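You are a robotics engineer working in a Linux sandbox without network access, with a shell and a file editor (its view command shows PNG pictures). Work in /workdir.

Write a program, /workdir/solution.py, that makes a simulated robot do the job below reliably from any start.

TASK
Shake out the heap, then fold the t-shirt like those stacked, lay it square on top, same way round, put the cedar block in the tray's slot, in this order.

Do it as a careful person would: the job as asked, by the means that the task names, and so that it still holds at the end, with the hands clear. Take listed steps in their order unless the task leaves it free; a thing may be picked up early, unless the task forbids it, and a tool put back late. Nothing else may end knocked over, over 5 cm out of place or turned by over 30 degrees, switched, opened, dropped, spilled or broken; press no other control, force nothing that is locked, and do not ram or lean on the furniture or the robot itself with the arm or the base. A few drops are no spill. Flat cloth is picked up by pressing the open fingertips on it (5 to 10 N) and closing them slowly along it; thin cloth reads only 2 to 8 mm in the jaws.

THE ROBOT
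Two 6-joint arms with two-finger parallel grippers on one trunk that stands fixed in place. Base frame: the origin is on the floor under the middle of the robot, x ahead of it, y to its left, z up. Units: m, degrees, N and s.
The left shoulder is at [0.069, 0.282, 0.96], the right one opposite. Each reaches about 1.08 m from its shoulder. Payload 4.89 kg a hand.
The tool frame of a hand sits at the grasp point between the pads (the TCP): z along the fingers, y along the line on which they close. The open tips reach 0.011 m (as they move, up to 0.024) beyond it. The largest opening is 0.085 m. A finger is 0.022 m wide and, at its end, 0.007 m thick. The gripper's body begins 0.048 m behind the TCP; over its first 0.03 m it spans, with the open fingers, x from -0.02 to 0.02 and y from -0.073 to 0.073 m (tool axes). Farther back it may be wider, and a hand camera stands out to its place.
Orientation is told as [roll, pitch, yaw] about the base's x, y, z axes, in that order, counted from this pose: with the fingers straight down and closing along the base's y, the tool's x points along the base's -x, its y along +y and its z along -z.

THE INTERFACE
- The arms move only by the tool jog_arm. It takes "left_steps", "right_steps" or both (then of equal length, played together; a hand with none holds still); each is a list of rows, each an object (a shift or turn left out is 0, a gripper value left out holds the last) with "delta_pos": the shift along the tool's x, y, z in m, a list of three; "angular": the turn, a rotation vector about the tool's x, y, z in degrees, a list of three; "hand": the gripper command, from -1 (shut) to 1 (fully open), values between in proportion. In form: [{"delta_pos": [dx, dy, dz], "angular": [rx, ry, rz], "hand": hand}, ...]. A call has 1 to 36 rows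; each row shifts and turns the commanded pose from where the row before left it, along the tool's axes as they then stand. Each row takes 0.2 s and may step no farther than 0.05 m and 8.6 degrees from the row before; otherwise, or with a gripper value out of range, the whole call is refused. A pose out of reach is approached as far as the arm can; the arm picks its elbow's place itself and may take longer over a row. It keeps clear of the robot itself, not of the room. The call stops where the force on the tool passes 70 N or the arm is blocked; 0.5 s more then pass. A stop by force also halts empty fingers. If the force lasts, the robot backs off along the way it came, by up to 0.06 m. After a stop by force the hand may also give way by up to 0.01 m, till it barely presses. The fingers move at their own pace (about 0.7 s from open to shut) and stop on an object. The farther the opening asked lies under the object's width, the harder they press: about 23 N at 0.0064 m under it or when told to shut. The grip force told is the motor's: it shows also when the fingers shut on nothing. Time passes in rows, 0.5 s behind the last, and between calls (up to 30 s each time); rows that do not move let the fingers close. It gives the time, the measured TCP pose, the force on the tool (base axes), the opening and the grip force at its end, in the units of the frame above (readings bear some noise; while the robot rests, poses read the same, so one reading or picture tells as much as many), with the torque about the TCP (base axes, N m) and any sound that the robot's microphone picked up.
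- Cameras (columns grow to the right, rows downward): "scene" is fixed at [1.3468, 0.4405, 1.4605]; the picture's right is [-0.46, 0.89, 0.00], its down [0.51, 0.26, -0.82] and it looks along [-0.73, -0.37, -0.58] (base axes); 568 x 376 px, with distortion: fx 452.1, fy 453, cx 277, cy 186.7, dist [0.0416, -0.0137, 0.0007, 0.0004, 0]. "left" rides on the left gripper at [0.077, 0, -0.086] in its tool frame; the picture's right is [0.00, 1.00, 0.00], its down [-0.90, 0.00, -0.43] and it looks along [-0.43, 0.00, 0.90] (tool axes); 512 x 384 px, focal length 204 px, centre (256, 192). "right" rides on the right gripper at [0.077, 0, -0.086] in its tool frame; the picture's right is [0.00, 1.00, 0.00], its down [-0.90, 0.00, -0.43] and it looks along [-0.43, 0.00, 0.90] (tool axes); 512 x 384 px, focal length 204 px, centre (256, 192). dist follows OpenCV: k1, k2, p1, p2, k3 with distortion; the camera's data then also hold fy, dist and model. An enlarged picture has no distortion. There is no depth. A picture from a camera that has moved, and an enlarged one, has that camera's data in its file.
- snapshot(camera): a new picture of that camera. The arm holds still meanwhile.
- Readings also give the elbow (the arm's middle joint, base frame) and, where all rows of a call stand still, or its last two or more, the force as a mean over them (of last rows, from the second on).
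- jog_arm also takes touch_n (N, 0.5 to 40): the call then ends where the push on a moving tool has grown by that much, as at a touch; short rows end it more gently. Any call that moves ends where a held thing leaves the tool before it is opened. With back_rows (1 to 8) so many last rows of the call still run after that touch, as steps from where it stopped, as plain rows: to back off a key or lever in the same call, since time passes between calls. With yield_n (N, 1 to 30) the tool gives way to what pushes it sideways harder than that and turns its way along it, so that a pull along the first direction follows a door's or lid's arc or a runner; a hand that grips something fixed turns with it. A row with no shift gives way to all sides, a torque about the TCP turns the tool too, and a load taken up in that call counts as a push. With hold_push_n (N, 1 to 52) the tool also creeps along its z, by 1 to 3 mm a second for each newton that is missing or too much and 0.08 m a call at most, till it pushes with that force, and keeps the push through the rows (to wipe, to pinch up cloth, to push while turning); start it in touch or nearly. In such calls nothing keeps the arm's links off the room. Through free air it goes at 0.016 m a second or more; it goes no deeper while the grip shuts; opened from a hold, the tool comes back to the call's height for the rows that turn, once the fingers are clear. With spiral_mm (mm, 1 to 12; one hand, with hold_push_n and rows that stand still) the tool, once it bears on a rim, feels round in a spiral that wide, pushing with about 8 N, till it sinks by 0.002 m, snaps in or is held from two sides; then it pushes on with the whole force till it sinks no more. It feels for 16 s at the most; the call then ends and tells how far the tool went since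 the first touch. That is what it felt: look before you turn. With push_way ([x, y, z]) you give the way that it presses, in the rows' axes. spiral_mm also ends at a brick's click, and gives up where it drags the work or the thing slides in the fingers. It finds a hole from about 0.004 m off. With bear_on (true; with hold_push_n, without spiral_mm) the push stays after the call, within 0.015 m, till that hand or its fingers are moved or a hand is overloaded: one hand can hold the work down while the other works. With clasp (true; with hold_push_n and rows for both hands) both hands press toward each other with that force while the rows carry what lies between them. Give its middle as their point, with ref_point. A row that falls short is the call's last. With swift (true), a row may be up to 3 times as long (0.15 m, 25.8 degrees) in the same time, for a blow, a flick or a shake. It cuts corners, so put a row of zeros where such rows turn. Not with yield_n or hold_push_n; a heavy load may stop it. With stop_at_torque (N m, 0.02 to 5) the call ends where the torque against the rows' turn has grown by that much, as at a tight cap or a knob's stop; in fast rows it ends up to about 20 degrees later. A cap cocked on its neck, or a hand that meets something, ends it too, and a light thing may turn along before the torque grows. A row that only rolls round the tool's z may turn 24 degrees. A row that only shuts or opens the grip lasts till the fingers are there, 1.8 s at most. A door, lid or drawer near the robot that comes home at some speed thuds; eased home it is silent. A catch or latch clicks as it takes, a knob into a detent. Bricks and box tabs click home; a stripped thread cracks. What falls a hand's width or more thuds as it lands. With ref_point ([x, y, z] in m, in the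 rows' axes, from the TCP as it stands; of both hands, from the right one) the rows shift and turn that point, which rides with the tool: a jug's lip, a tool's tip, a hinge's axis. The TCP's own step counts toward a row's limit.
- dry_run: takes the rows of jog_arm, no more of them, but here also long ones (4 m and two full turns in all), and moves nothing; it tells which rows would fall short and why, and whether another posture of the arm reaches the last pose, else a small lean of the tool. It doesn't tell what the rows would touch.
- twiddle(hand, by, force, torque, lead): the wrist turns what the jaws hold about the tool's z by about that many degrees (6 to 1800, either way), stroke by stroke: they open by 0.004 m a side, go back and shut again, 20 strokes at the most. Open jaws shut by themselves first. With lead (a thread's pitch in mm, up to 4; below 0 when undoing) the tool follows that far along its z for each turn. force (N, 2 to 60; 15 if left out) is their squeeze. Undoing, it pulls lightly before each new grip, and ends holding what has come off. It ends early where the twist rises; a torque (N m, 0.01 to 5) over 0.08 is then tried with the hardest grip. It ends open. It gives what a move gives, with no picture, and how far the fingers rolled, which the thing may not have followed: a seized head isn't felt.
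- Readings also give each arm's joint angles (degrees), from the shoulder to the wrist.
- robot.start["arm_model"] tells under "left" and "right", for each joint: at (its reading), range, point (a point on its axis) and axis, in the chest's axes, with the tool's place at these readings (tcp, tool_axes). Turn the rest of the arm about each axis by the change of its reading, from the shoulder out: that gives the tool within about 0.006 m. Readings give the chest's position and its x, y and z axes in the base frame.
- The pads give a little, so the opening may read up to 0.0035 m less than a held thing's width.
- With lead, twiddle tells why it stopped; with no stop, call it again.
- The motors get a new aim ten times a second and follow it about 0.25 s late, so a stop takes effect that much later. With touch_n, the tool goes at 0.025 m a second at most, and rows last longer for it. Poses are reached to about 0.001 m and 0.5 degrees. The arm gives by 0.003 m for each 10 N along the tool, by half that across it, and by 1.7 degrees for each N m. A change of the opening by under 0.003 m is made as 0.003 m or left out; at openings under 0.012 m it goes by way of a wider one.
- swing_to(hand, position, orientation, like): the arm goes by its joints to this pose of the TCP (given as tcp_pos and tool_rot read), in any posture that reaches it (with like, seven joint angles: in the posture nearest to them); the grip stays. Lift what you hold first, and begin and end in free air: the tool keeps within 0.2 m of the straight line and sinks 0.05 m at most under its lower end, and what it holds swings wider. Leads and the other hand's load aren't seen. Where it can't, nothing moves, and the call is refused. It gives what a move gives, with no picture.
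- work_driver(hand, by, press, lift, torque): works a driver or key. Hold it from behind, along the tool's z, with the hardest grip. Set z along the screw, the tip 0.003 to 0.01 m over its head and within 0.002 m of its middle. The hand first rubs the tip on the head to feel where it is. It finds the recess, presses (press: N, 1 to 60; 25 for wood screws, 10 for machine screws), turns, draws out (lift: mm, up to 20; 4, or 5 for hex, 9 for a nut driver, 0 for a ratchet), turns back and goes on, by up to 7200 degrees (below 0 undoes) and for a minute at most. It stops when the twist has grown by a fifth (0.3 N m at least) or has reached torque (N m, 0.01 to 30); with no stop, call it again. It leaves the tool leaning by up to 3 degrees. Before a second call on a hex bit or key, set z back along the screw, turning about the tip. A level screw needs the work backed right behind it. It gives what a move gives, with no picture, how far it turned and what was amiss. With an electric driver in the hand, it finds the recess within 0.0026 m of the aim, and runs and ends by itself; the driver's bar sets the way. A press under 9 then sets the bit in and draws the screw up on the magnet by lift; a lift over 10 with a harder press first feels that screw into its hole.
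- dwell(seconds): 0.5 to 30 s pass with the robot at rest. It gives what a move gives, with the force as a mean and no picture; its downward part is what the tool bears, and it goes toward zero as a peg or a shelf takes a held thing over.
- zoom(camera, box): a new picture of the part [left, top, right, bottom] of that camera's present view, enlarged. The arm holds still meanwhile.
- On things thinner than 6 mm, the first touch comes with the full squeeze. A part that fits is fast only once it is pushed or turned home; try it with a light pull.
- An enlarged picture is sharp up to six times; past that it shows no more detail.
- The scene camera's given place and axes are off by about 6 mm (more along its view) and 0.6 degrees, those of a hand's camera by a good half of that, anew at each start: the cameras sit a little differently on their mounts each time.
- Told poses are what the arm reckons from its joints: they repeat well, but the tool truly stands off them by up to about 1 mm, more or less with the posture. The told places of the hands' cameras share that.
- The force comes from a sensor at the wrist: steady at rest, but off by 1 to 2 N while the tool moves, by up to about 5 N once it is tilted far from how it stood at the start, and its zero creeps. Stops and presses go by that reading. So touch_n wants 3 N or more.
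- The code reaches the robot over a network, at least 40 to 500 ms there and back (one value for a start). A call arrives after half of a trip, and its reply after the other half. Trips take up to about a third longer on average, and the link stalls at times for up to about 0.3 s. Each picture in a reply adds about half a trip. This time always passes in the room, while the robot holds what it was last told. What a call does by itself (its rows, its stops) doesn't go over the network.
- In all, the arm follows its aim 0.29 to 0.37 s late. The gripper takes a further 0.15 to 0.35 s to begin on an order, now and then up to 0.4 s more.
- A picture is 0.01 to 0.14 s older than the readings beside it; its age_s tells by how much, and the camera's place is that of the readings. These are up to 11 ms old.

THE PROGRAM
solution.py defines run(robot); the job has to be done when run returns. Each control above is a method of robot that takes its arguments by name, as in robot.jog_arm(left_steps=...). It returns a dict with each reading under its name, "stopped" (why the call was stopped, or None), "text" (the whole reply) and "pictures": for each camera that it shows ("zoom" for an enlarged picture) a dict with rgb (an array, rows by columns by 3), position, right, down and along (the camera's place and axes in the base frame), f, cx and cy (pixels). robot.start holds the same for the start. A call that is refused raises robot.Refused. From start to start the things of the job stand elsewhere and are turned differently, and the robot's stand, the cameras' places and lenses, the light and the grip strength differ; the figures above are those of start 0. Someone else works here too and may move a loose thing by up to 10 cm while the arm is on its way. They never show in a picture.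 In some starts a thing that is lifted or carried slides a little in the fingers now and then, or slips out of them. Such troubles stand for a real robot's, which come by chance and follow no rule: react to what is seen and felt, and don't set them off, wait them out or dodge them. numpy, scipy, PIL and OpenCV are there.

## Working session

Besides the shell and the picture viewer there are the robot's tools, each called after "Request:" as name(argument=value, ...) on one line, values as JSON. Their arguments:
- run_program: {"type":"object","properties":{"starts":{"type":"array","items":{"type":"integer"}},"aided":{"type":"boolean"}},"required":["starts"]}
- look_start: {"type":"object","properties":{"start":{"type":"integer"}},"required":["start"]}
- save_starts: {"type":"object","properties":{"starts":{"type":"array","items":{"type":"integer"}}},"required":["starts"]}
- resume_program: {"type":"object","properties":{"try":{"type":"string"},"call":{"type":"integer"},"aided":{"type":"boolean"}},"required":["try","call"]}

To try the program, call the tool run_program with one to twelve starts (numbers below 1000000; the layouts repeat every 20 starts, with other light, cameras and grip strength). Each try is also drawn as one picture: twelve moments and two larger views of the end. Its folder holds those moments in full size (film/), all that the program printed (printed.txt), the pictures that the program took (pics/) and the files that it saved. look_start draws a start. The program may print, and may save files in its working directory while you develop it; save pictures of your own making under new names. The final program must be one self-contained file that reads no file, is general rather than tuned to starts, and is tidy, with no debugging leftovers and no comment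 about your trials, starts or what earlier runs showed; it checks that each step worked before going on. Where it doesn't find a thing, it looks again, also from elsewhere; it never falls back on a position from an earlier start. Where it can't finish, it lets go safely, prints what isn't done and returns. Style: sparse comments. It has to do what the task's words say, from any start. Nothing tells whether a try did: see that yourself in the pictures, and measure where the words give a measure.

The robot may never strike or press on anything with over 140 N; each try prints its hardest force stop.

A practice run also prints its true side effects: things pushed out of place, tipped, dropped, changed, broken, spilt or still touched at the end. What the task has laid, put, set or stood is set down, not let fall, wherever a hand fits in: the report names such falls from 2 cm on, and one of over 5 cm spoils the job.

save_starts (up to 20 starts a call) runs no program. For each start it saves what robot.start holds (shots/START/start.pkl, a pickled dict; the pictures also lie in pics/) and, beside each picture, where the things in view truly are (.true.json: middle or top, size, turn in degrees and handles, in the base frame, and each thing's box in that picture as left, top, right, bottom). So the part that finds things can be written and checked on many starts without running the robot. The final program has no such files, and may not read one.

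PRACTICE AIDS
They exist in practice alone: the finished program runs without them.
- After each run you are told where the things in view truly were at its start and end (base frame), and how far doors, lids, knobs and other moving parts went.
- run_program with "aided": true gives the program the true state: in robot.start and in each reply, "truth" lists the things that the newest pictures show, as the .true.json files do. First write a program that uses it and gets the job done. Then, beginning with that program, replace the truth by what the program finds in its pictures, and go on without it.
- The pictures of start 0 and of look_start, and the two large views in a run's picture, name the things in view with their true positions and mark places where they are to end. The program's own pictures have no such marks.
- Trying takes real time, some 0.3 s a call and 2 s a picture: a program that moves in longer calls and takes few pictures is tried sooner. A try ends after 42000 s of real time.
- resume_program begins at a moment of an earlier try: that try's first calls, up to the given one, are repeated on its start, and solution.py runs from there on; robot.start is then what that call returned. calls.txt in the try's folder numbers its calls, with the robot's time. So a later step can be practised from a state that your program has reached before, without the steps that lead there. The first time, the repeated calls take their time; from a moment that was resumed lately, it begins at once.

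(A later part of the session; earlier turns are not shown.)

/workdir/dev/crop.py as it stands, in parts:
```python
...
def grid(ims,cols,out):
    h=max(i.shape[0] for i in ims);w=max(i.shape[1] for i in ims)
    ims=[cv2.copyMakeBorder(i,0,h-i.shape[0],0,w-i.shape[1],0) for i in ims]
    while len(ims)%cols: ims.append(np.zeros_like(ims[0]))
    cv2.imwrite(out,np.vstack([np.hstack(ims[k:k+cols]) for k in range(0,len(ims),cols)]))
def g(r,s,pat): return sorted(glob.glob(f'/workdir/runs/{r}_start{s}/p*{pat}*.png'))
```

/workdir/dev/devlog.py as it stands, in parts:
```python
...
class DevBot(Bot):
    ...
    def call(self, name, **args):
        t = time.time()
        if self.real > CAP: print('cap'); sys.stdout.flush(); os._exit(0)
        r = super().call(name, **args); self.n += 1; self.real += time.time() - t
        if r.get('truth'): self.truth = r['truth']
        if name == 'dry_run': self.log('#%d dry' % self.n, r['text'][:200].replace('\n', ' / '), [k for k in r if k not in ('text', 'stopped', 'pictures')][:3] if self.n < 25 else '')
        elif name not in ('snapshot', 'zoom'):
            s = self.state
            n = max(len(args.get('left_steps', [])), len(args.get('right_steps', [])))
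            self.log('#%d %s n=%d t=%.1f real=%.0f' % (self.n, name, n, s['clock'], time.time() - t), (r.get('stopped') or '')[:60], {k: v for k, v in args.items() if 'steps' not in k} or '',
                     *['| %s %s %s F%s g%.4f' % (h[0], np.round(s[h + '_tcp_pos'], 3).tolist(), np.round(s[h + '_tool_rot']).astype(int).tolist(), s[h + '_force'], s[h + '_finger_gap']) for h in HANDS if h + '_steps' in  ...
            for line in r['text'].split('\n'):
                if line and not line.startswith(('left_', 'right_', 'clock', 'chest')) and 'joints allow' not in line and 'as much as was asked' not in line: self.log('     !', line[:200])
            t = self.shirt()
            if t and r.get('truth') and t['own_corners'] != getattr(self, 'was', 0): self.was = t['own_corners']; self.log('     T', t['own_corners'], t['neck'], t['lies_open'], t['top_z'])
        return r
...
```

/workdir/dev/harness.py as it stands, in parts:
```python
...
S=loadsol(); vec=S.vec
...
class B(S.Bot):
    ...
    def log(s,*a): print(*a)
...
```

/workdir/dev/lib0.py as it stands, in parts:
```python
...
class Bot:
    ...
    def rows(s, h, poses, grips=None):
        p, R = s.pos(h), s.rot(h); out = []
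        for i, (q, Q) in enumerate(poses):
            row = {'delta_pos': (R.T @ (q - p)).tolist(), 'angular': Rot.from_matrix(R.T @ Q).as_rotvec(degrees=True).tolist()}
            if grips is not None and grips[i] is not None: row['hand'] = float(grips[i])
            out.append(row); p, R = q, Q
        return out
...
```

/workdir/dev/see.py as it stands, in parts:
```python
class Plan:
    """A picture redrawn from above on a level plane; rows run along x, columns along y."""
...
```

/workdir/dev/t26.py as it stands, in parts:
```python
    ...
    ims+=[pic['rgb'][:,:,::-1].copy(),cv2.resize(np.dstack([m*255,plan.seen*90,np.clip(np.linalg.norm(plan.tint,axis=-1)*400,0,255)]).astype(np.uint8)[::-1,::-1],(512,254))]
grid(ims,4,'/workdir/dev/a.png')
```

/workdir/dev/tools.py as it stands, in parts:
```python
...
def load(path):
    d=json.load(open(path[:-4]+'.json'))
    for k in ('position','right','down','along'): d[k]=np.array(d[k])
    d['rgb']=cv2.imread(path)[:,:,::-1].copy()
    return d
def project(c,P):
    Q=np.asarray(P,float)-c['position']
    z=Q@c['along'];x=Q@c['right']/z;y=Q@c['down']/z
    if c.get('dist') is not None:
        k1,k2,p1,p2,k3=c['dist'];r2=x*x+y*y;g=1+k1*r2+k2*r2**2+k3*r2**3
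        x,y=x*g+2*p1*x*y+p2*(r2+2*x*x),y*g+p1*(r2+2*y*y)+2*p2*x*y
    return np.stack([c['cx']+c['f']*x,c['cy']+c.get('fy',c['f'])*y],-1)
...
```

```bash
cd /workdir; ls shots | tr '\n' ' '; echo; ls runs | tr '\n' ' '; echo; cat dev/harness.py | head -60; cat dev/crop.py
```

```text
0 1 10 11 12 13 14 15 16 17 18 19 2 3 4 5 6 7 8 9 
002_start1 003_start0 004_start0 004_start1 004_start10 004_start11 004_start2 004_start3 004_start4 004_start5 004_start6 004_start7 004_start8 004_start9 005_start0 005_start1 005_start2 005_start3 005_start7 005_start8 006_start0 006_start1 006_start2 007_start0 007_start1 007_start2 008_start0 008_start1 008_start2 008_start3 008_start4 008_start5 009_start0 009_start1 009_start2 009_start3 009_start7 009_start8 010_start0 010_start1 010_start2 010_start3 010_start7 010_start8 011_start10 011_start12 011_start14 011_start4 011_start5 011_start6 012_start13 012_start15 012_start16 012_start17 012_start18 012_start9 013_start0 013_start1 013_start19 013_start2 013_start3 013_start7 014_start10 014_start4 014_start5 014_start6 014_start8 014_start9 015_start9 016_start31 016_start32 016_start33 016_start34 016_start35 016_start37 017_start20 017_start21 017_start22 017_start23 017_start25 017_start26 017_start27 017_start28 017_start29 017_start30 017_start36 017_start38 
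import os; os.makedirs('/tmp/fk',exist_ok=True); os.chdir('/tmp/fk')
from fake import *
S=loadsol(); vec=S.vec
np.set_printoptions(precision=3,suppress=True,linewidth=170)
base=load('/workdir/runs/005_start7/p15_flat_left.png')
def synth(polys,z=0.856,printat=None):
    c=dict(base); im=np.zeros_like(base['rgb']); im[:]=(205,170,130)
    for P in polys: cv2.fillPoly(im,[np.round((project(c,np.c_[P,np.full(len(P),z)])-0.5)*16).astype(np.int32)],(190,145,58),cv2.LINE_AA,4)
    if printat is not None: cv2.circle(im,tuple(int(v) for v in project(c,np.r_[printat,z])),10,(220,220,220),-1)
    c['rgb']=im; return c
def tee(o,turn): return vec(*o)+S.Tee.OUTLINE@S.axes(turn).T
def rect(x0,x1,y0,y1): return np.array([(x0,y0),(x1,y0),(x1,y1),(x0,y1)])
class B(S.Bot):
    queue=[]
    def picture(s,cam): return s.queue[0]
    def log(s,*a): print(*a)
    def snap(s,*a): pass
    def zoom(s,*a): pass
def job(*pics):
    F=Fake(0); b=B(F); b.queue=list(pics); J=S.Job(b); J.tint=vec(0.085,-0.62); J.pile_tint=vec(-0.44,-0.06)
    J.pile=(vec(0.782,0.549),-3.0); J.pile_top=0.919; J.pile_size=vec(0.197,0.18); J.slot=(vec(0.772,0.398),-4.0); J.retire(); F.t=0
    return J,F
def real(s,p): return load(glob.glob(f'/workdir/runs/005_start{s}/{p}*left.png')[0])

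_p=S.postures
def post(routes,yaws,least_lean=0,room=0.02):
    r=_p(routes,yaws,least_lean,room)
    print('   postures',{h:(np.round(routes[h][0][:2],2).tolist(),'want',round(yaws[h]),'yaw',round(S.heading(R[:,1])-90),'lean',round(np.degrees(np.arcsin(-R[2,0])))) for h,R in r.items()})
    return r
S.postures=post

_pinch=S.Job.pinch
def pinch(self,*a,**k):
    _pinch(self,*a,**k)
    if len(self.bot.queue)>1: self.bot.queue.pop(0)
S.Job.pinch=pinch
import sys; sys.path.insert(0,'/workdir/dev')
from tools import *
def crop(path,P,r=0.17,size=400):
    c=load(path); uv=project(c,np.array(P,float)); d=np.linalg.norm(np.array(P)-c['position']); h=r*c['f']/d
    M=np.array([[size/2/h,0,size/2-uv[0]*size/2/h],[0,size/2/h,size*0.4-uv[1]*size/2/h]])
    im=cv2.warpAffine(c['rgb'][:,:,::-1].copy(),M,(size,int(size*0.8)),flags=cv2.INTER_CUBIC)
    t=path.split('/')[-2][-7:]+' '+os.path.basename(path)[:-4]
    cv2.putText(im,t,(4,14),0,0.45,(0,0,0),3);cv2.putText(im,t,(4,14),0,0.45,(255,255,255),1)
    return im
def grid(ims,cols,out):
    h=max(i.shape[0] for i in ims);w=max(i.shape[1] for i in ims)
    ims=[cv2.copyMakeBorder(i,0,h-i.shape[0],0,w-i.shape[1],0) for i in ims]
    while len(ims)%cols: ims.append(np.zeros_like(ims[0]))
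    cv2.imwrite(out,np.vstack([np.hstack(ims[k:k+cols]) for k in range(0,len(ims),cols)]))
def g(r,s,pat): return sorted(glob.glob(f'/workdir/runs/{r}_start{s}/p*{pat}*.png'))
```

Request:
save_starts(starts=[1000,1001,1002,1003,1004,1005,1006,1007,1008,1009,1010,1011,1012,1013,1014,1015,1016,1017,1018,1019])

```text
shots/1000: start.pkl, pics/000_scene.true.json, pics/000_right.true.json, pics/000_left.true.json
shots/1001: start.pkl, pics/000_scene.true.json, pics/000_right.true.json, pics/000_left.true.json
shots/1002: start.pkl, pics/000_scene.true.json, pics/000_right.true.json, pics/000_left.true.json
shots/1003: start.pkl, pics/000_scene.true.json, pics/000_right.true.json, pics/000_left.true.json
shots/1004: start.pkl, pics/000_scene.true.json, pics/000_right.true.json, pics/000_left.true.json
shots/1005: start.pkl, pics/000_scene.true.json, pics/000_right.true.json, pics/000_left.true.json
shots/1006: start.pkl, pics/000_scene.true.json, pics/000_right.true.json, pics/000_left.true.json
shots/1007: start.pkl, pics/000_scene.true.json, pics/000_right.true.json, pics/000_left.true.json
shots/1008: start.pkl, pics/000_scene.true.json, pics/000_right.true.json, pics/000_left.true.json
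shots/1009: start.pkl, pics/000_scene.true.json, pics/000_right.true.json, pics/000_left.true.json
shots/1010: start.pkl, pics/000_scene.true.json, pics/000_right.true.json, pics/000_left.true.json
shots/1011: start.pkl, pics/000_scene.true.json, pics/000_right.true.json, pics/000_left.true.json
shots/1012: start.pkl, pics/000_scene.true.json, pics/000_right.true.json, pics/000_left.true.json
shots/1013: start.pkl, pics/000_scene.true.json, pics/000_right.true.json, pics/000_left.true.json
shots/1014: start.pkl, pics/000_scene.true.json, pics/000_right.true.json, pics/000_left.true.json
shots/1015: start.pkl, pics/000_scene.true.json, pics/000_right.true.json, pics/000_left.true.json
shots/1016: start.pkl, pics/000_scene.true.json, pics/000_right.true.json, pics/000_left.true.json
shots/1017: start.pkl, pics/000_scene.true.json, pics/000_right.true.json, pics/000_left.true.json
shots/1018: start.pkl, pics/000_scene.true.json, pics/000_right.true.json, pics/000_left.true.json
shots/1019: start.pkl, pics/000_scene.true.json, pics/000_right.true.json, pics/000_left.true.json
```

Request:
save_starts(starts=[1020,1021,1022,1023,1024,1025,1026,1027,1028,1029,1030,1031,1032,1033,1034,1035,1036,1037,1038,1039])

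```text
shots/1020: start.pkl, pics/000_scene.true.json, pics/000_right.true.json, pics/000_left.true.json
shots/1021: start.pkl, pics/000_scene.true.json, pics/000_right.true.json, pics/000_left.true.json
shots/1022: start.pkl, pics/000_scene.true.json, pics/000_right.true.json, pics/000_left.true.json
shots/1023: start.pkl, pics/000_scene.true.json, pics/000_right.true.json, pics/000_left.true.json
shots/1024: start.pkl, pics/000_scene.true.json, pics/000_right.true.json, pics/000_left.true.json
shots/1025: start.pkl, pics/000_scene.true.json, pics/000_right.true.json, pics/000_left.true.json
shots/1026: start.pkl, pics/000_scene.true.json, pics/000_right.true.json, pics/000_left.true.json
shots/1027: start.pkl, pics/000_scene.true.json, pics/000_right.true.json, pics/000_left.true.json
shots/1028: start.pkl, pics/000_scene.true.json, pics/000_right.true.json, pics/000_left.true.json
shots/1029: start.pkl, pics/000_scene.true.json, pics/000_right.true.json, pics/000_left.true.json
shots/1030: start.pkl, pics/000_scene.true.json, pics/000_right.true.json, pics/000_left.true.json
shots/1031: start.pkl, pics/000_scene.true.json, pics/000_right.true.json, pics/000_left.true.json
shots/1032: start.pkl, pics/000_scene.true.json, pics/000_right.true.json, pics/000_left.true.json
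shots/1033: start.pkl, pics/000_scene.true.json, pics/000_right.true.json, pics/000_left.true.json
shots/1034: start.pkl, pics/000_scene.true.json, pics/000_right.true.json, pics/000_left.true.json
shots/1035: start.pkl, pics/000_scene.true.json, pics/000_right.true.json, pics/000_left.true.json
shots/1036: start.pkl, pics/000_scene.true.json, pics/000_right.true.json, pics/000_left.true.json
shots/1037: start.pkl, pics/000_scene.true.json, pics/000_right.true.json, pics/000_left.true.json
shots/1038: start.pkl, pics/000_scene.true.json, pics/000_right.true.json, pics/000_left.true.json
shots/1039: start.pkl, pics/000_scene.true.json, pics/000_right.true.json, pics/000_left.true.json
```

Request:
save_starts(starts=[1040,1041,1042,1043,1044,1045,1046,1047,1048,1049,1050,1051,1052,1053,1054,1055,1056,1057,1058,1059])

```text
shots/1040: start.pkl, pics/000_scene.true.json, pics/000_right.true.json, pics/000_left.true.json
shots/1041: start.pkl, pics/000_scene.true.json, pics/000_right.true.json, pics/000_left.true.json
shots/1042: start.pkl, pics/000_scene.true.json, pics/000_right.true.json, pics/000_left.true.json
shots/1043: start.pkl, pics/000_scene.true.json, pics/000_right.true.json, pics/000_left.true.json
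shots/1044: start.pkl, pics/000_scene.true.json, pics/000_right.true.json, pics/000_left.true.json
shots/1045: start.pkl, pics/000_scene.true.json, pics/000_right.true.json, pics/000_left.true.json
shots/1046: start.pkl, pics/000_scene.true.json, pics/000_right.true.json, pics/000_left.true.json
shots/1047: start.pkl, pics/000_scene.true.json, pics/000_right.true.json, pics/000_left.true.json
shots/1048: start.pkl, pics/000_scene.true.json, pics/000_right.true.json, pics/000_left.true.json
shots/1049: start.pkl, pics/000_scene.true.json, pics/000_right.true.json, pics/000_left.true.json
shots/1050: start.pkl, pics/000_scene.true.json, pics/000_right.true.json, pics/000_left.true.json
shots/1051: start.pkl, pics/000_scene.true.json, pics/000_right.true.json, pics/000_left.true.json
shots/1052: start.pkl, pics/000_scene.true.json, pics/000_right.true.json, pics/000_left.true.json
shots/1053: start.pkl, pics/000_scene.true.json, pics/000_right.true.json, pics/000_left.true.json
shots/1054: start.pkl, pics/000_scene.true.json, pics/000_right.true.json, pics/000_left.true.json
shots/1055: start.pkl, pics/000_scene.true.json, pics/000_right.true.json, pics/000_left.true.json
shots/1056: start.pkl, pics/000_scene.true.json, pics/000_right.true.json, pics/000_left.true.json
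shots/1057: start.pkl, pics/000_scene.true.json, pics/000_right.true.json, pics/000_left.true.json
shots/1058: start.pkl, pics/000_scene.true.json, pics/000_right.true.json, pics/000_left.true.json
shots/1059: start.pkl, pics/000_scene.true.json, pics/000_right.true.json, pics/000_left.true.json
```

```bash
cd /workdir/dev; cat > t27.py <<'E'
from harness import *
import pickle
from crop import grid
ims=[]
for s in list(range(0,20))+list(range(1000,1060)):
    st=pickle.load(open(f'/workdir/shots/{s}/start.pkl','rb'))
    row=[]
    for h in ('left','right'):
        rgb=st['pictures'][h]['rgb']
        top=rgb[40:130,150:360].reshape(-1,3)
        br=top[top[:,1]>=np.median(top[:,1])]
        row.append((np.median(br,0).astype(int).tolist(), round(float((br[:,0]>=250).mean()),2)))
    print(s,*row)
    if s>=1000:
        im=cv2.resize(st['pictures']['left']['rgb'][:260,:,::-1].copy(),(200,102)); cv2.putText(im,str(s),(2,12),0,0.4,(0,0,255),1); ims.append(im)
grid(ims,8,'/workdir/dev/a.png')
E
python t27.py | awk '{printf "%s   ", $0; if (NR%2==0) print ""}'
```

```text
0 ([148, 126, 99], 0.0) ([158, 139, 112], 0.0)   1 ([138, 127, 107], 0.0) ([166, 156, 135], 0.0)   
2 ([172, 149, 126], 0.0) ([143, 127, 109], 0.0)   3 ([142, 119, 93], 0.0) ([157, 129, 103], 0.0)   
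4 ([180, 155, 125], 0.0) ([190, 161, 131], 0.0)   5 ([186, 154, 113], 0.0) ([177, 160, 126], 0.0)   
6 ([170, 148, 118], 0.0) ([170, 150, 121], 0.0)   7 ([155, 138, 113], 0.0) ([149, 128, 102], 0.0)   
8 ([143, 122, 96], 0.0) ([154, 129, 100], 0.0)   9 ([151, 129, 103], 0.0) ([170, 146, 114], 0.0)   
10 ([189, 162, 131], 0.0) ([211, 180, 145], 0.0)   11 ([190, 161, 126], 0.0) ([144, 129, 105], 0.0)   
12 ([165, 146, 118], 0.0) ([159, 144, 118], 0.0)   13 ([197, 163, 125], 0.0) ([195, 160, 122], 0.0)   
14 ([183, 153, 116], 0.0) ([160, 135, 102], 0.0)   15 ([145, 126, 99], 0.0) ([162, 136, 103], 0.0)   
16 ([164, 136, 107], 0.0) ([202, 166, 131], 0.0)   17 ([139, 124, 97], 0.0) ([142, 114, 84], 0.0)   
18 ([178, 152, 124], 0.0) ([187, 159, 131], 0.0)   19 ([194, 164, 125], 0.0) ([218, 181, 137], 0.0)   
1000 ([208, 177, 148], 0.0) ([180, 156, 136], 0.0)   1001 ([153, 134, 105], 0.0) ([163, 140, 109], 0.0)   
1002 ([150, 135, 102], 0.0) ([151, 130, 99], 0.0)   1003 ([177, 155, 120], 0.0) ([156, 138, 108], 0.0)   
1004 ([184, 159, 121], 0.0) ([180, 148, 107], 0.0)   1005 ([193, 164, 132], 0.0) ([172, 149, 120], 0.0)   
1006 ([193, 166, 128], 0.0) ([181, 153, 117], 0.0)   1007 ([156, 129, 99], 0.0) ([140, 116, 90], 0.0)   
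1008 ([169, 148, 122], 0.0) ([159, 132, 106], 0.0)   1009 ([190, 152, 118], 0.0) ([219, 188, 154], 0.0)   
1010 ([222, 199, 161], 0.0) ([210, 177, 139], 0.0)   1011 ([147, 126, 98], 0.0) ([139, 122, 96], 0.0)   
1012 ([149, 130, 98], 0.0) ([164, 139, 103], 0.0)   1013 ([141, 120, 97], 0.0) ([150, 128, 103], 0.0)   
1014 ([200, 174, 138], 0.0) ([196, 162, 122], 0.0)   1015 ([154, 124, 98], 0.0) ([140, 121, 98], 0.0)   
1016 ([171, 150, 125], 0.0) ([204, 185, 155], 0.0)   1017 ([158, 137, 109], 0.0) ([160, 147, 119], 0.0)   
1018 ([180, 155, 119], 0.0) ([209, 180, 136], 0.0)   1019 ([176, 154, 128], 0.0) ([191, 165, 133], 0.0)   
1020 ([158, 133, 102], 0.0) ([141, 122, 95], 0.0)   1021 ([152, 136, 112], 0.0) ([137, 125, 105], 0.0)   
1022 ([209, 189, 162], 0.0) ([212, 183, 154], 0.0)   1023 ([167, 138, 101], 0.0) ([157, 133, 98], 0.0)   
1024 ([154, 136, 111], 0.0) ([189, 165, 134], 0.0)   1025 ([171, 147, 115], 0.0) ([175, 156, 125], 0.0)   
1026 ([167, 149, 120], 0.0) ([150, 132, 106], 0.0)   1027 ([152, 132, 104], 0.0) ([155, 135, 107], 0.0)   
1028 ([193, 171, 141], 0.0) ([186, 162, 133], 0.0)   1029 ([134, 115, 95], 0.0) ([139, 118, 94], 0.0)   
1030 ([129, 106, 80], 0.0) ([179, 145, 109], 0.0)   1031 ([140, 118, 93], 0.0) ([134, 105, 76], 0.0)   
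1032 ([216, 175, 138], 0.0) ([155, 118, 89], 0.0)   1033 ([145, 126, 103], 0.0) ([150, 129, 101], 0.0)   
1034 ([163, 142, 113], 0.0) ([130, 120, 99], 0.0)   1035 ([152, 129, 104], 0.0) ([163, 137, 108], 0.0)   
1036 ([194, 168, 134], 0.0) ([191, 164, 129], 0.0)   1037 ([164, 160, 140], 0.0) ([188, 165, 133], 0.0)   
1038 ([158, 134, 110], 0.0) ([168, 149, 125], 0.0)   1039 ([145, 120, 95], 0.0) ([152, 129, 103], 0.0)   
1040 ([217, 173, 124], 0.0) ([184, 154, 115], 0.0)   1041 ([152, 143, 122], 0.0) ([141, 126, 104], 0.0)   
1042 ([137, 126, 109], 0.0) ([172, 154, 130], 0.0)   1043 ([163, 135, 102], 0.0) ([149, 125, 95], 0.0)   
1044 ([174, 150, 118], 0.0) ([163, 138, 106], 0.0)   1045 ([160, 132, 101], 0.0) ([161, 130, 98], 0.0)   
1046 ([143, 124, 101], 0.0) ([163, 141, 114], 0.0)   1047 ([141, 122, 99], 0.0) ([150, 123, 97], 0.0)   
1048 ([148, 123, 98], 0.0) ([156, 131, 104], 0.0)   1049 ([167, 147, 117], 0.0) ([171, 148, 119], 0.0)   
1050 ([159, 138, 107], 0.0) ([154, 128, 96], 0.0)   1051 ([168, 138, 107], 0.0) ([188, 156, 121], 0.0)   
1052 ([184, 161, 126], 0.0) ([172, 150, 119], 0.0)   1053 ([195, 169, 139], 0.0) ([144, 125, 101], 0.0)   
1054 ([176, 148, 115], 0.0) ([187, 157, 121], 0.0)   1055 ([178, 157, 126], 0.0) ([166, 143, 114], 0.0)   
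1056 ([164, 142, 113], 0.0) ([137, 118, 94], 0.0)   1057 ([171, 149, 118], 0.0) ([167, 148, 117], 0.0)   
1058 ([187, 163, 128], 0.0) ([193, 161, 124], 0.0)   1059 ([169, 147, 122], 0.0) ([149, 126, 104], 0.0)   
```

View /workdir/dev/a.png

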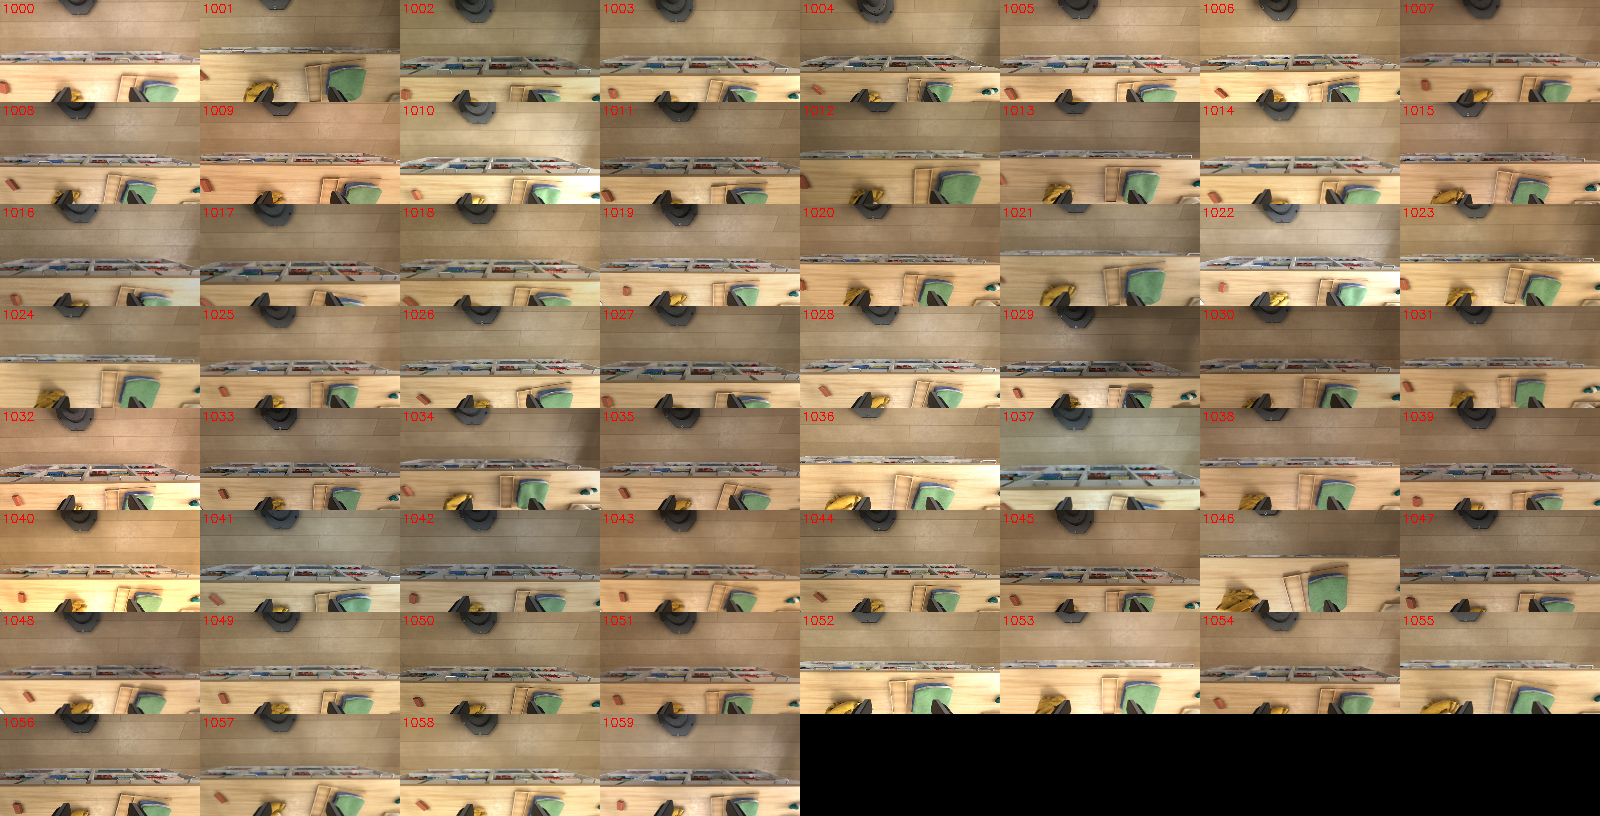

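```bash
cd /workdir/dev; cat > t28.py <<'E'
from harness import *
import pickle
from crop import grid,g
ims=[];rows=[]
for s in list(range(0,20))+list(range(1000,1060)):
    st=pickle.load(open(f'/workdir/shots/{s}/start.pkl','rb'))
    for h in ('left','right'):
        pic=st['pictures'][h]
        P=np.array([(x,y,0.85) for x in np.arange(0.62,0.68,0.005) for y in np.arange(-0.2,0.3,0.005)])
        uv=project(pic,P).astype(int); ok=(uv[:,0]>0)&(uv[:,0]<512)&(uv[:,1]>0)&(uv[:,1]<384); uv=uv[ok]
        px=pic['rgb'][uv[:,1],uv[:,0]]
        rows.append((np.median(px,0).tolist()[1],s,h,np.median(px,0).astype(int).tolist(),(px>=250).mean(0).round(2).tolist()))
rows.sort(reverse=True)
for r in rows[:26]+rows[-3:]: print(r[1:])
for r in rows[:12]:
    st=pickle.load(open(f'/workdir/shots/{r[1]}/start.pkl','rb')); im=st['pictures'][r[2]]['rgb'][120:,:,::-1].copy(); cv2.putText(im,f'{r[1]} {r[2]}',(2,14),0,0.5,(0,0,255),1); ims.append(im)
grid(ims,3,'/workdir/dev/a.png')
for d in sorted(glob.glob('/workdir/runs/01[3-7]*')):
    fs=sorted(glob.glob(d+'/p01_*.png')+glob.glob(d+'/p02_*.png'))
    out=[]
    for f in fs:
        pic=load(f); uv=project(pic,P).astype(int); ok=(uv[:,0]>0)&(uv[:,0]<512)&(uv[:,1]>0)&(uv[:,1]<384); uv=uv[ok]
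        out.append(np.median(pic['rgb'][uv[:,1],uv[:,0]],0).astype(int).tolist())
    print(d[-11:],out, end='; ')
E
python t28.py
```

```text
(1040, 'left', [255, 245, 168], [0.98, 0.41, 0.0])
(1009, 'right', [255, 234, 179], [0.99, 0.01, 0.0])
(10, 'right', [255, 234, 178], [1.0, 0.0, 0.0])
(4, 'left', [255, 232, 180], [0.98, 0.0, 0.0])
(1022, 'right', [255, 230, 181], [0.98, 0.04, 0.0])
(18, 'right', [255, 230, 180], [0.95, 0.0, 0.0])
(4, 'right', [254, 225, 176], [0.91, 0.0, 0.0])
(1, 'right', [243, 222, 182], [0.24, 0.0, 0.0])
(1010, 'left', [248, 221, 165], [0.39, 0.0, 0.0])
(13, 'right', [255, 221, 162], [0.96, 0.0, 0.0])
(1040, 'right', [254, 220, 160], [0.86, 0.0, 0.0])
(1006, 'left', [254, 220, 161], [0.9, 0.0, 0.0])
(1019, 'right', [253, 219, 165], [0.71, 0.0, 0.0])
(19, 'right', [254, 219, 163], [0.8, 0.0, 0.0])
(1000, 'left', [255, 218, 168], [0.92, 0.0, 0.0])
(1022, 'left', [249, 216, 170], [0.47, 0.0, 0.0])
(1016, 'right', [238, 216, 171], [0.0, 0.0, 0.0])
(18, 'left', [252, 213, 161], [0.59, 0.0, 0.0])
(1010, 'right', [243, 211, 159], [0.06, 0.0, 0.0])
(13, 'left', [254, 210, 150], [0.75, 0.0, 0.0])
(1048, 'right', [246, 209, 160], [0.34, 0.0, 0.0])
(1032, 'left', [255, 209, 153], [0.84, 0.0, 0.0])
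(1018, 'right', [244, 208, 149], [0.35, 0.0, 0.0])
(1058, 'left', [242, 207, 151], [0.08, 0.0, 0.0])
(1053, 'left', [248, 207, 152], [0.45, 0.0, 0.0])
(1048, 'left', [244, 207, 157], [0.03, 0.0, 0.0])
(17, 'right', [178, 138, 95], [0.0, 0.0, 0.0])
(1031, 'right', [180, 137, 91], [0.0, 0.0, 0.0])
(1030, 'left', [171, 135, 94], [0.0, 0.0, 0.0])
/013_start0 [[188, 154, 112], [207, 176, 133]]; /013_start1 [[169, 149, 115], [210, 190, 152]]; 013_start19 [[246, 202, 145], [254, 216, 159]]; /013_start2 [[192, 161, 125], [181, 155, 126]]; /013_start3 [[195, 154, 108], [208, 164, 120]]; /013_start7 [[173, 147, 111], [199, 164, 121]]; 014_start10 [[228, 189, 142], [249, 207, 157]]; /014_start4 [[229, 190, 144], [243, 201, 156]]; /014_start5 [[216, 176, 124], [224, 199, 154]]; /014_start6 [[191, 158, 115], [222, 188, 143]]; /014_start8 [[185, 151, 108], [213, 173, 127]]; /014_start9 [[183, 150, 108], [182, 150, 110]]; /015_start9 []; 016_start31 [[242, 188, 130], [228, 193, 137]]; 016_start32 [[191, 153, 112], [216, 169, 124]]; 016_start33 [[211, 176, 123], [217, 182, 132]]; 016_start34 [[192, 150, 104], [214, 169, 120]]; 016_start35 [[255, 217, 154], [227, 207, 161]]; 016_start37 [[151, 124, 88], [166, 134, 94]]; 017_start20 [[213, 174, 127], [255, 213, 153]]; 017_start21 [[209, 175, 133], [192, 162, 126]]; 017_start22 [[255, 201, 139], [248, 214, 162]]; 017_start23 [[173, 143, 104], [217, 179, 133]]; 017_start25 [[192, 165, 122], [188, 166, 131]]; 017_start26 [[186, 156, 113], [207, 182, 140]]; 017_start27 [[209, 167, 118], [207, 165, 117]]; 017_start28 [[202, 172, 125], [225, 192, 149]]; 017_start29 [[205, 170, 129], [215, 184, 148]]; 017_start30 [[184, 151, 106], [240, 209, 158]]; 017_start36 [[176, 147, 113], [172, 138, 104]]; 017_start38 [[177, 142, 99], [212, 173, 124]]; 
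```

View /workdir/dev/a.png

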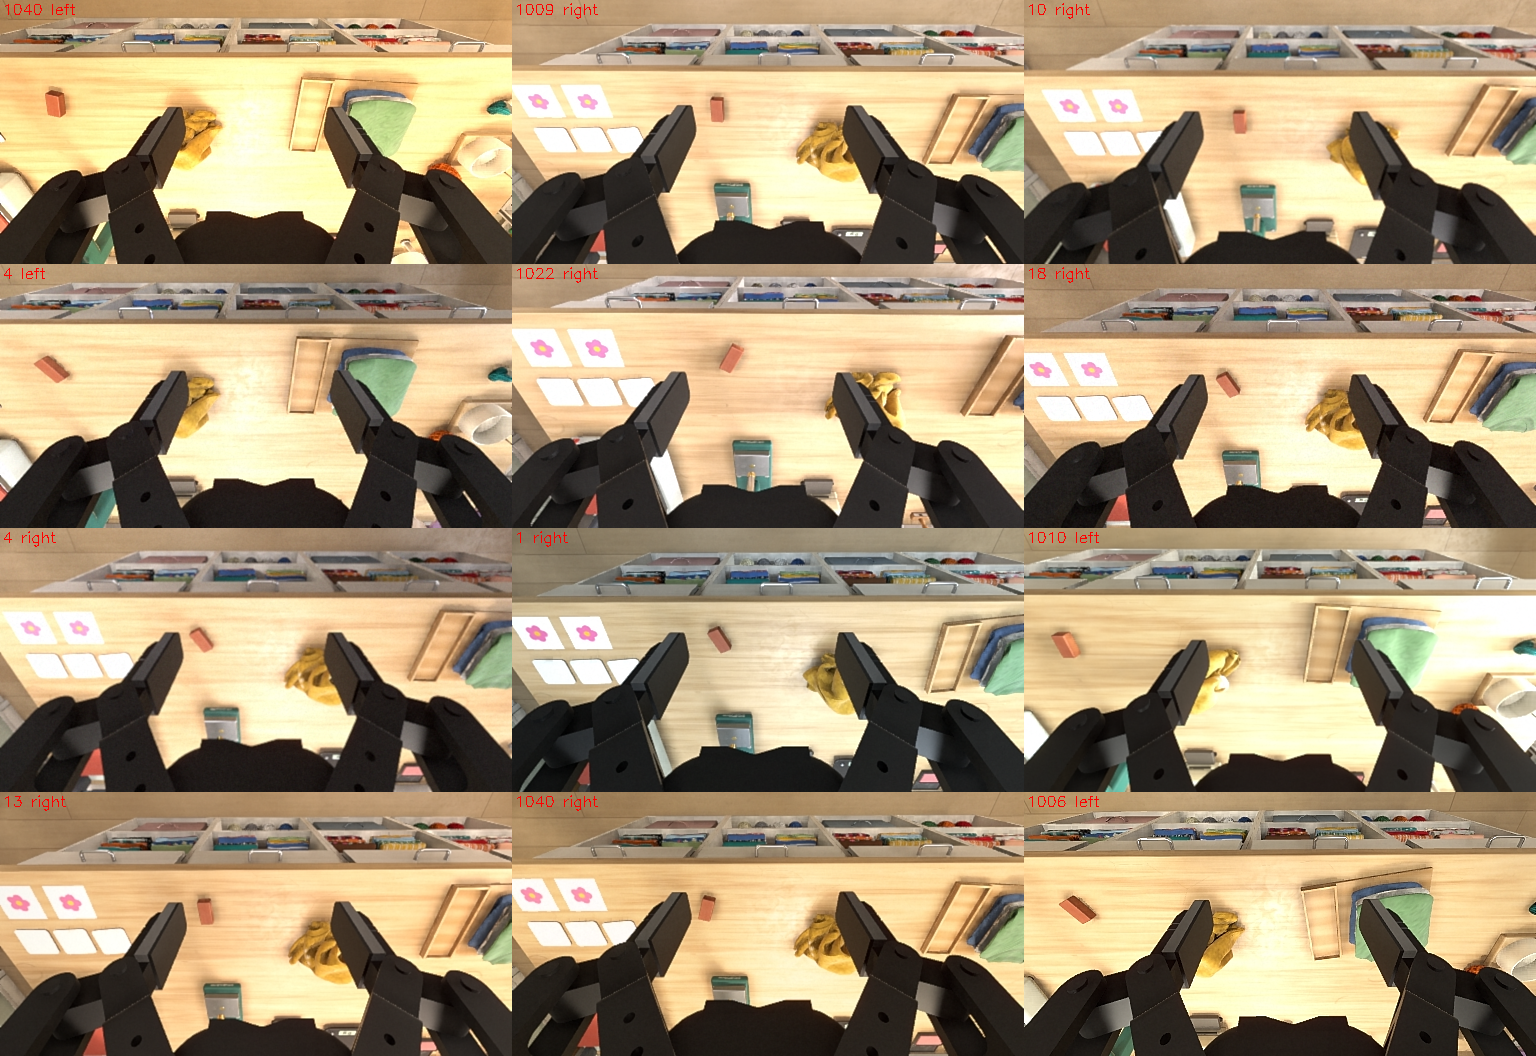

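```bash
cd /workdir/dev; cat > t29.py <<'E'
from harness import *
import pickle
from crop import grid,g
pics={'1040L':pickle.load(open('/workdir/shots/1040/start.pkl','rb'))['pictures']['left'],'22L':load(g('017',22,'look')[0]),'22R':load(g('017',22,'look')[1]),'35L':load(g('016',35,'look')[0]),'37L':load(g('016',37,'look')[0])}
for k,pic in pics.items():
    plan=S.Plan(pic,0.85)
    m=plan.seen&(plan.xy[...,0]>0.62)&(plan.xy[...,0]<0.98)&(plan.xy[...,1]>-0.42)&(plan.xy[...,1]<0.33)&(np.abs(plan.tint[...,1])<0.2)
    uv=project(pic,np.c_[plan.xy[m],np.full(m.sum(),0.85)]).astype(int); px=pic['rgb'][uv[:,1],uv[:,0]].astype(float)
    print(k)
    for b in range(70,220,12):
        s=(px[:,2]>=b)&(px[:,2]<b+12)
        if s.sum()>100: md=np.median(px[s],0); print('  ',s.sum(),md,np.log(md[::2]/md[1]),'R p10',np.percentile(px[s,0],10))
    fl=plan.seen&(plan.xy[...,0]<0.5); print('   floor tint',np.median(plan.tint[fl],0),fl.sum(), 'cells',plan.pictured.sum())
E
python t29.py
```

```text
1040L
   711 [233. 122.  75.] [ 0.647 -0.487] R p10 101.0
   202 [206. 145.  88.] [ 0.351 -0.499] R p10 193.0
   402 [222. 162. 100.] [ 0.315 -0.482] R p10 206.0
   532 [240. 179. 113.] [ 0.293 -0.46 ] R p10 218.1
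   2354 [253. 199. 125.] [ 0.24  -0.465] R p10 249.0
   5499 [254. 213. 137.] [ 0.176 -0.441] R p10 251.0
   9088 [255. 226. 147.] [ 0.121 -0.43 ] R p10 251.0
   8875 [255. 240. 159.] [ 0.061 -0.412] R p10 252.0
   7326 [255. 250. 170.] [ 0.02  -0.386] R p10 253.0
   5058 [255. 255. 183.] [ 0.    -0.332] R p10 253.0
   3346 [255. 255. 195.] [ 0.    -0.268] R p10 253.0
   3956 [255. 255. 208.] [ 0.    -0.204] R p10 253.0
   1776 [255. 255. 216.] [ 0.    -0.166] R p10 254.0
   floor tint [ 0.234 -0.02 ] 26249 cells 230391
22L
   488 [185. 120.  79.] [ 0.433 -0.418] R p10 168.0
   839 [208. 135.  86.] [ 0.432 -0.451] R p10 191.0
   960 [218. 154.  99.] [ 0.348 -0.442] R p10 208.0
   1367 [242. 172. 113.] [ 0.341 -0.42 ] R p10 229.0
   3858 [253. 188. 126.] [ 0.297 -0.4  ] R p10 249.0
   14477 [255. 201. 137.] [ 0.238 -0.383] R p10 252.0
   19480 [255. 213. 147.] [ 0.18  -0.371] R p10 253.0
   9228 [255. 224. 158.] [ 0.13  -0.349] R p10 253.70000000000005
   5470 [255. 235. 171.] [ 0.082 -0.318] R p10 253.0
   3239 [255. 243. 183.] [ 0.048 -0.284] R p10 253.0
   1634 [255. 251. 195.] [ 0.016 -0.252] R p10 254.0
   280 [255. 255. 203.] [ 0.    -0.228] R p10 255.0
   floor tint [ 0.186 -0.046] 179 cells 184457
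22R
   1206 [87. 80. 72.] [ 0.084 -0.105] R p10 83.0
   370 [159. 125.  87.] [ 0.241 -0.362] R p10 149.0
   516 [178. 142. 100.] [ 0.226 -0.351] R p10 166.0
   1219 [199. 153. 111.] [ 0.263 -0.321] R p10 185.0
   1031 [210. 172. 123.] [ 0.2   -0.335] R p10 199.0
   1969 [229. 189. 137.] [ 0.192 -0.322] R p10 219.0
   5549 [242. 203. 149.] [ 0.176 -0.309] R p10 234.0
   12965 [250. 214. 160.] [ 0.155 -0.291] R p10 244.0
   12753 [254. 225. 170.] [ 0.121 -0.28 ] R p10 250.0
   7462 [255. 236. 182.] [ 0.077 -0.26 ] R p10 253.0
   5069 [255. 245. 196.] [ 0.04  -0.223] R p10 252.0
   5292 [255. 253. 207.] [ 0.008 -0.201] R p10 253.0
   2176 [255. 255. 217.] [ 0.    -0.161] R p10 254.0
   floor tint [0.044 0.056] 11876 cells 209072
35L
   468 [173. 119.  76.] [ 0.374 -0.448] R p10 156.0
   790 [213. 128.  87.] [ 0.509 -0.386] R p10 176.0
   593 [201. 151. 101.] [ 0.286 -0.402] R p10 190.0
   1106 [219. 167. 112.] [ 0.271 -0.399] R p10 205.0
   2815 [238. 184. 126.] [ 0.257 -0.379] R p10 225.0
   10038 [250. 197. 137.] [ 0.238 -0.363] R p10 242.0
   18742 [254. 209. 148.] [ 0.195 -0.345] R p10 251.0
   13525 [255. 219. 158.] [ 0.152 -0.326] R p10 253.0
   5069 [255. 234. 171.] [ 0.086 -0.314] R p10 252.0
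   3628 [255. 244. 183.] [ 0.044 -0.288] R p10 252.0
   2619 [255. 252. 195.] [ 0.012 -0.256] R p10 252.0
   1803 [255. 255. 207.] [ 0.    -0.209] R p10 252.0
   365 [255. 255. 216.] [ 0.    -0.166] R p10 254.0
   floor tint [ 0.141 -0.041] 128 cells 184697
37L
   4916 [142. 114.  78.] [ 0.22  -0.379] R p10 132.0
   22609 [154. 126.  89.] [ 0.201 -0.348] R p10 148.0
   18639 [166. 137.  98.] [ 0.192 -0.335] R p10 160.0
   7547 [180. 150. 110.] [ 0.182 -0.31 ] R p10 174.0
   3857 [189. 159. 123.] [ 0.173 -0.257] R p10 185.0
   988 [196. 168. 132.] [ 0.154 -0.241] R p10 193.0
   floor tint [0.017 0.016] 127 cells 184541
```

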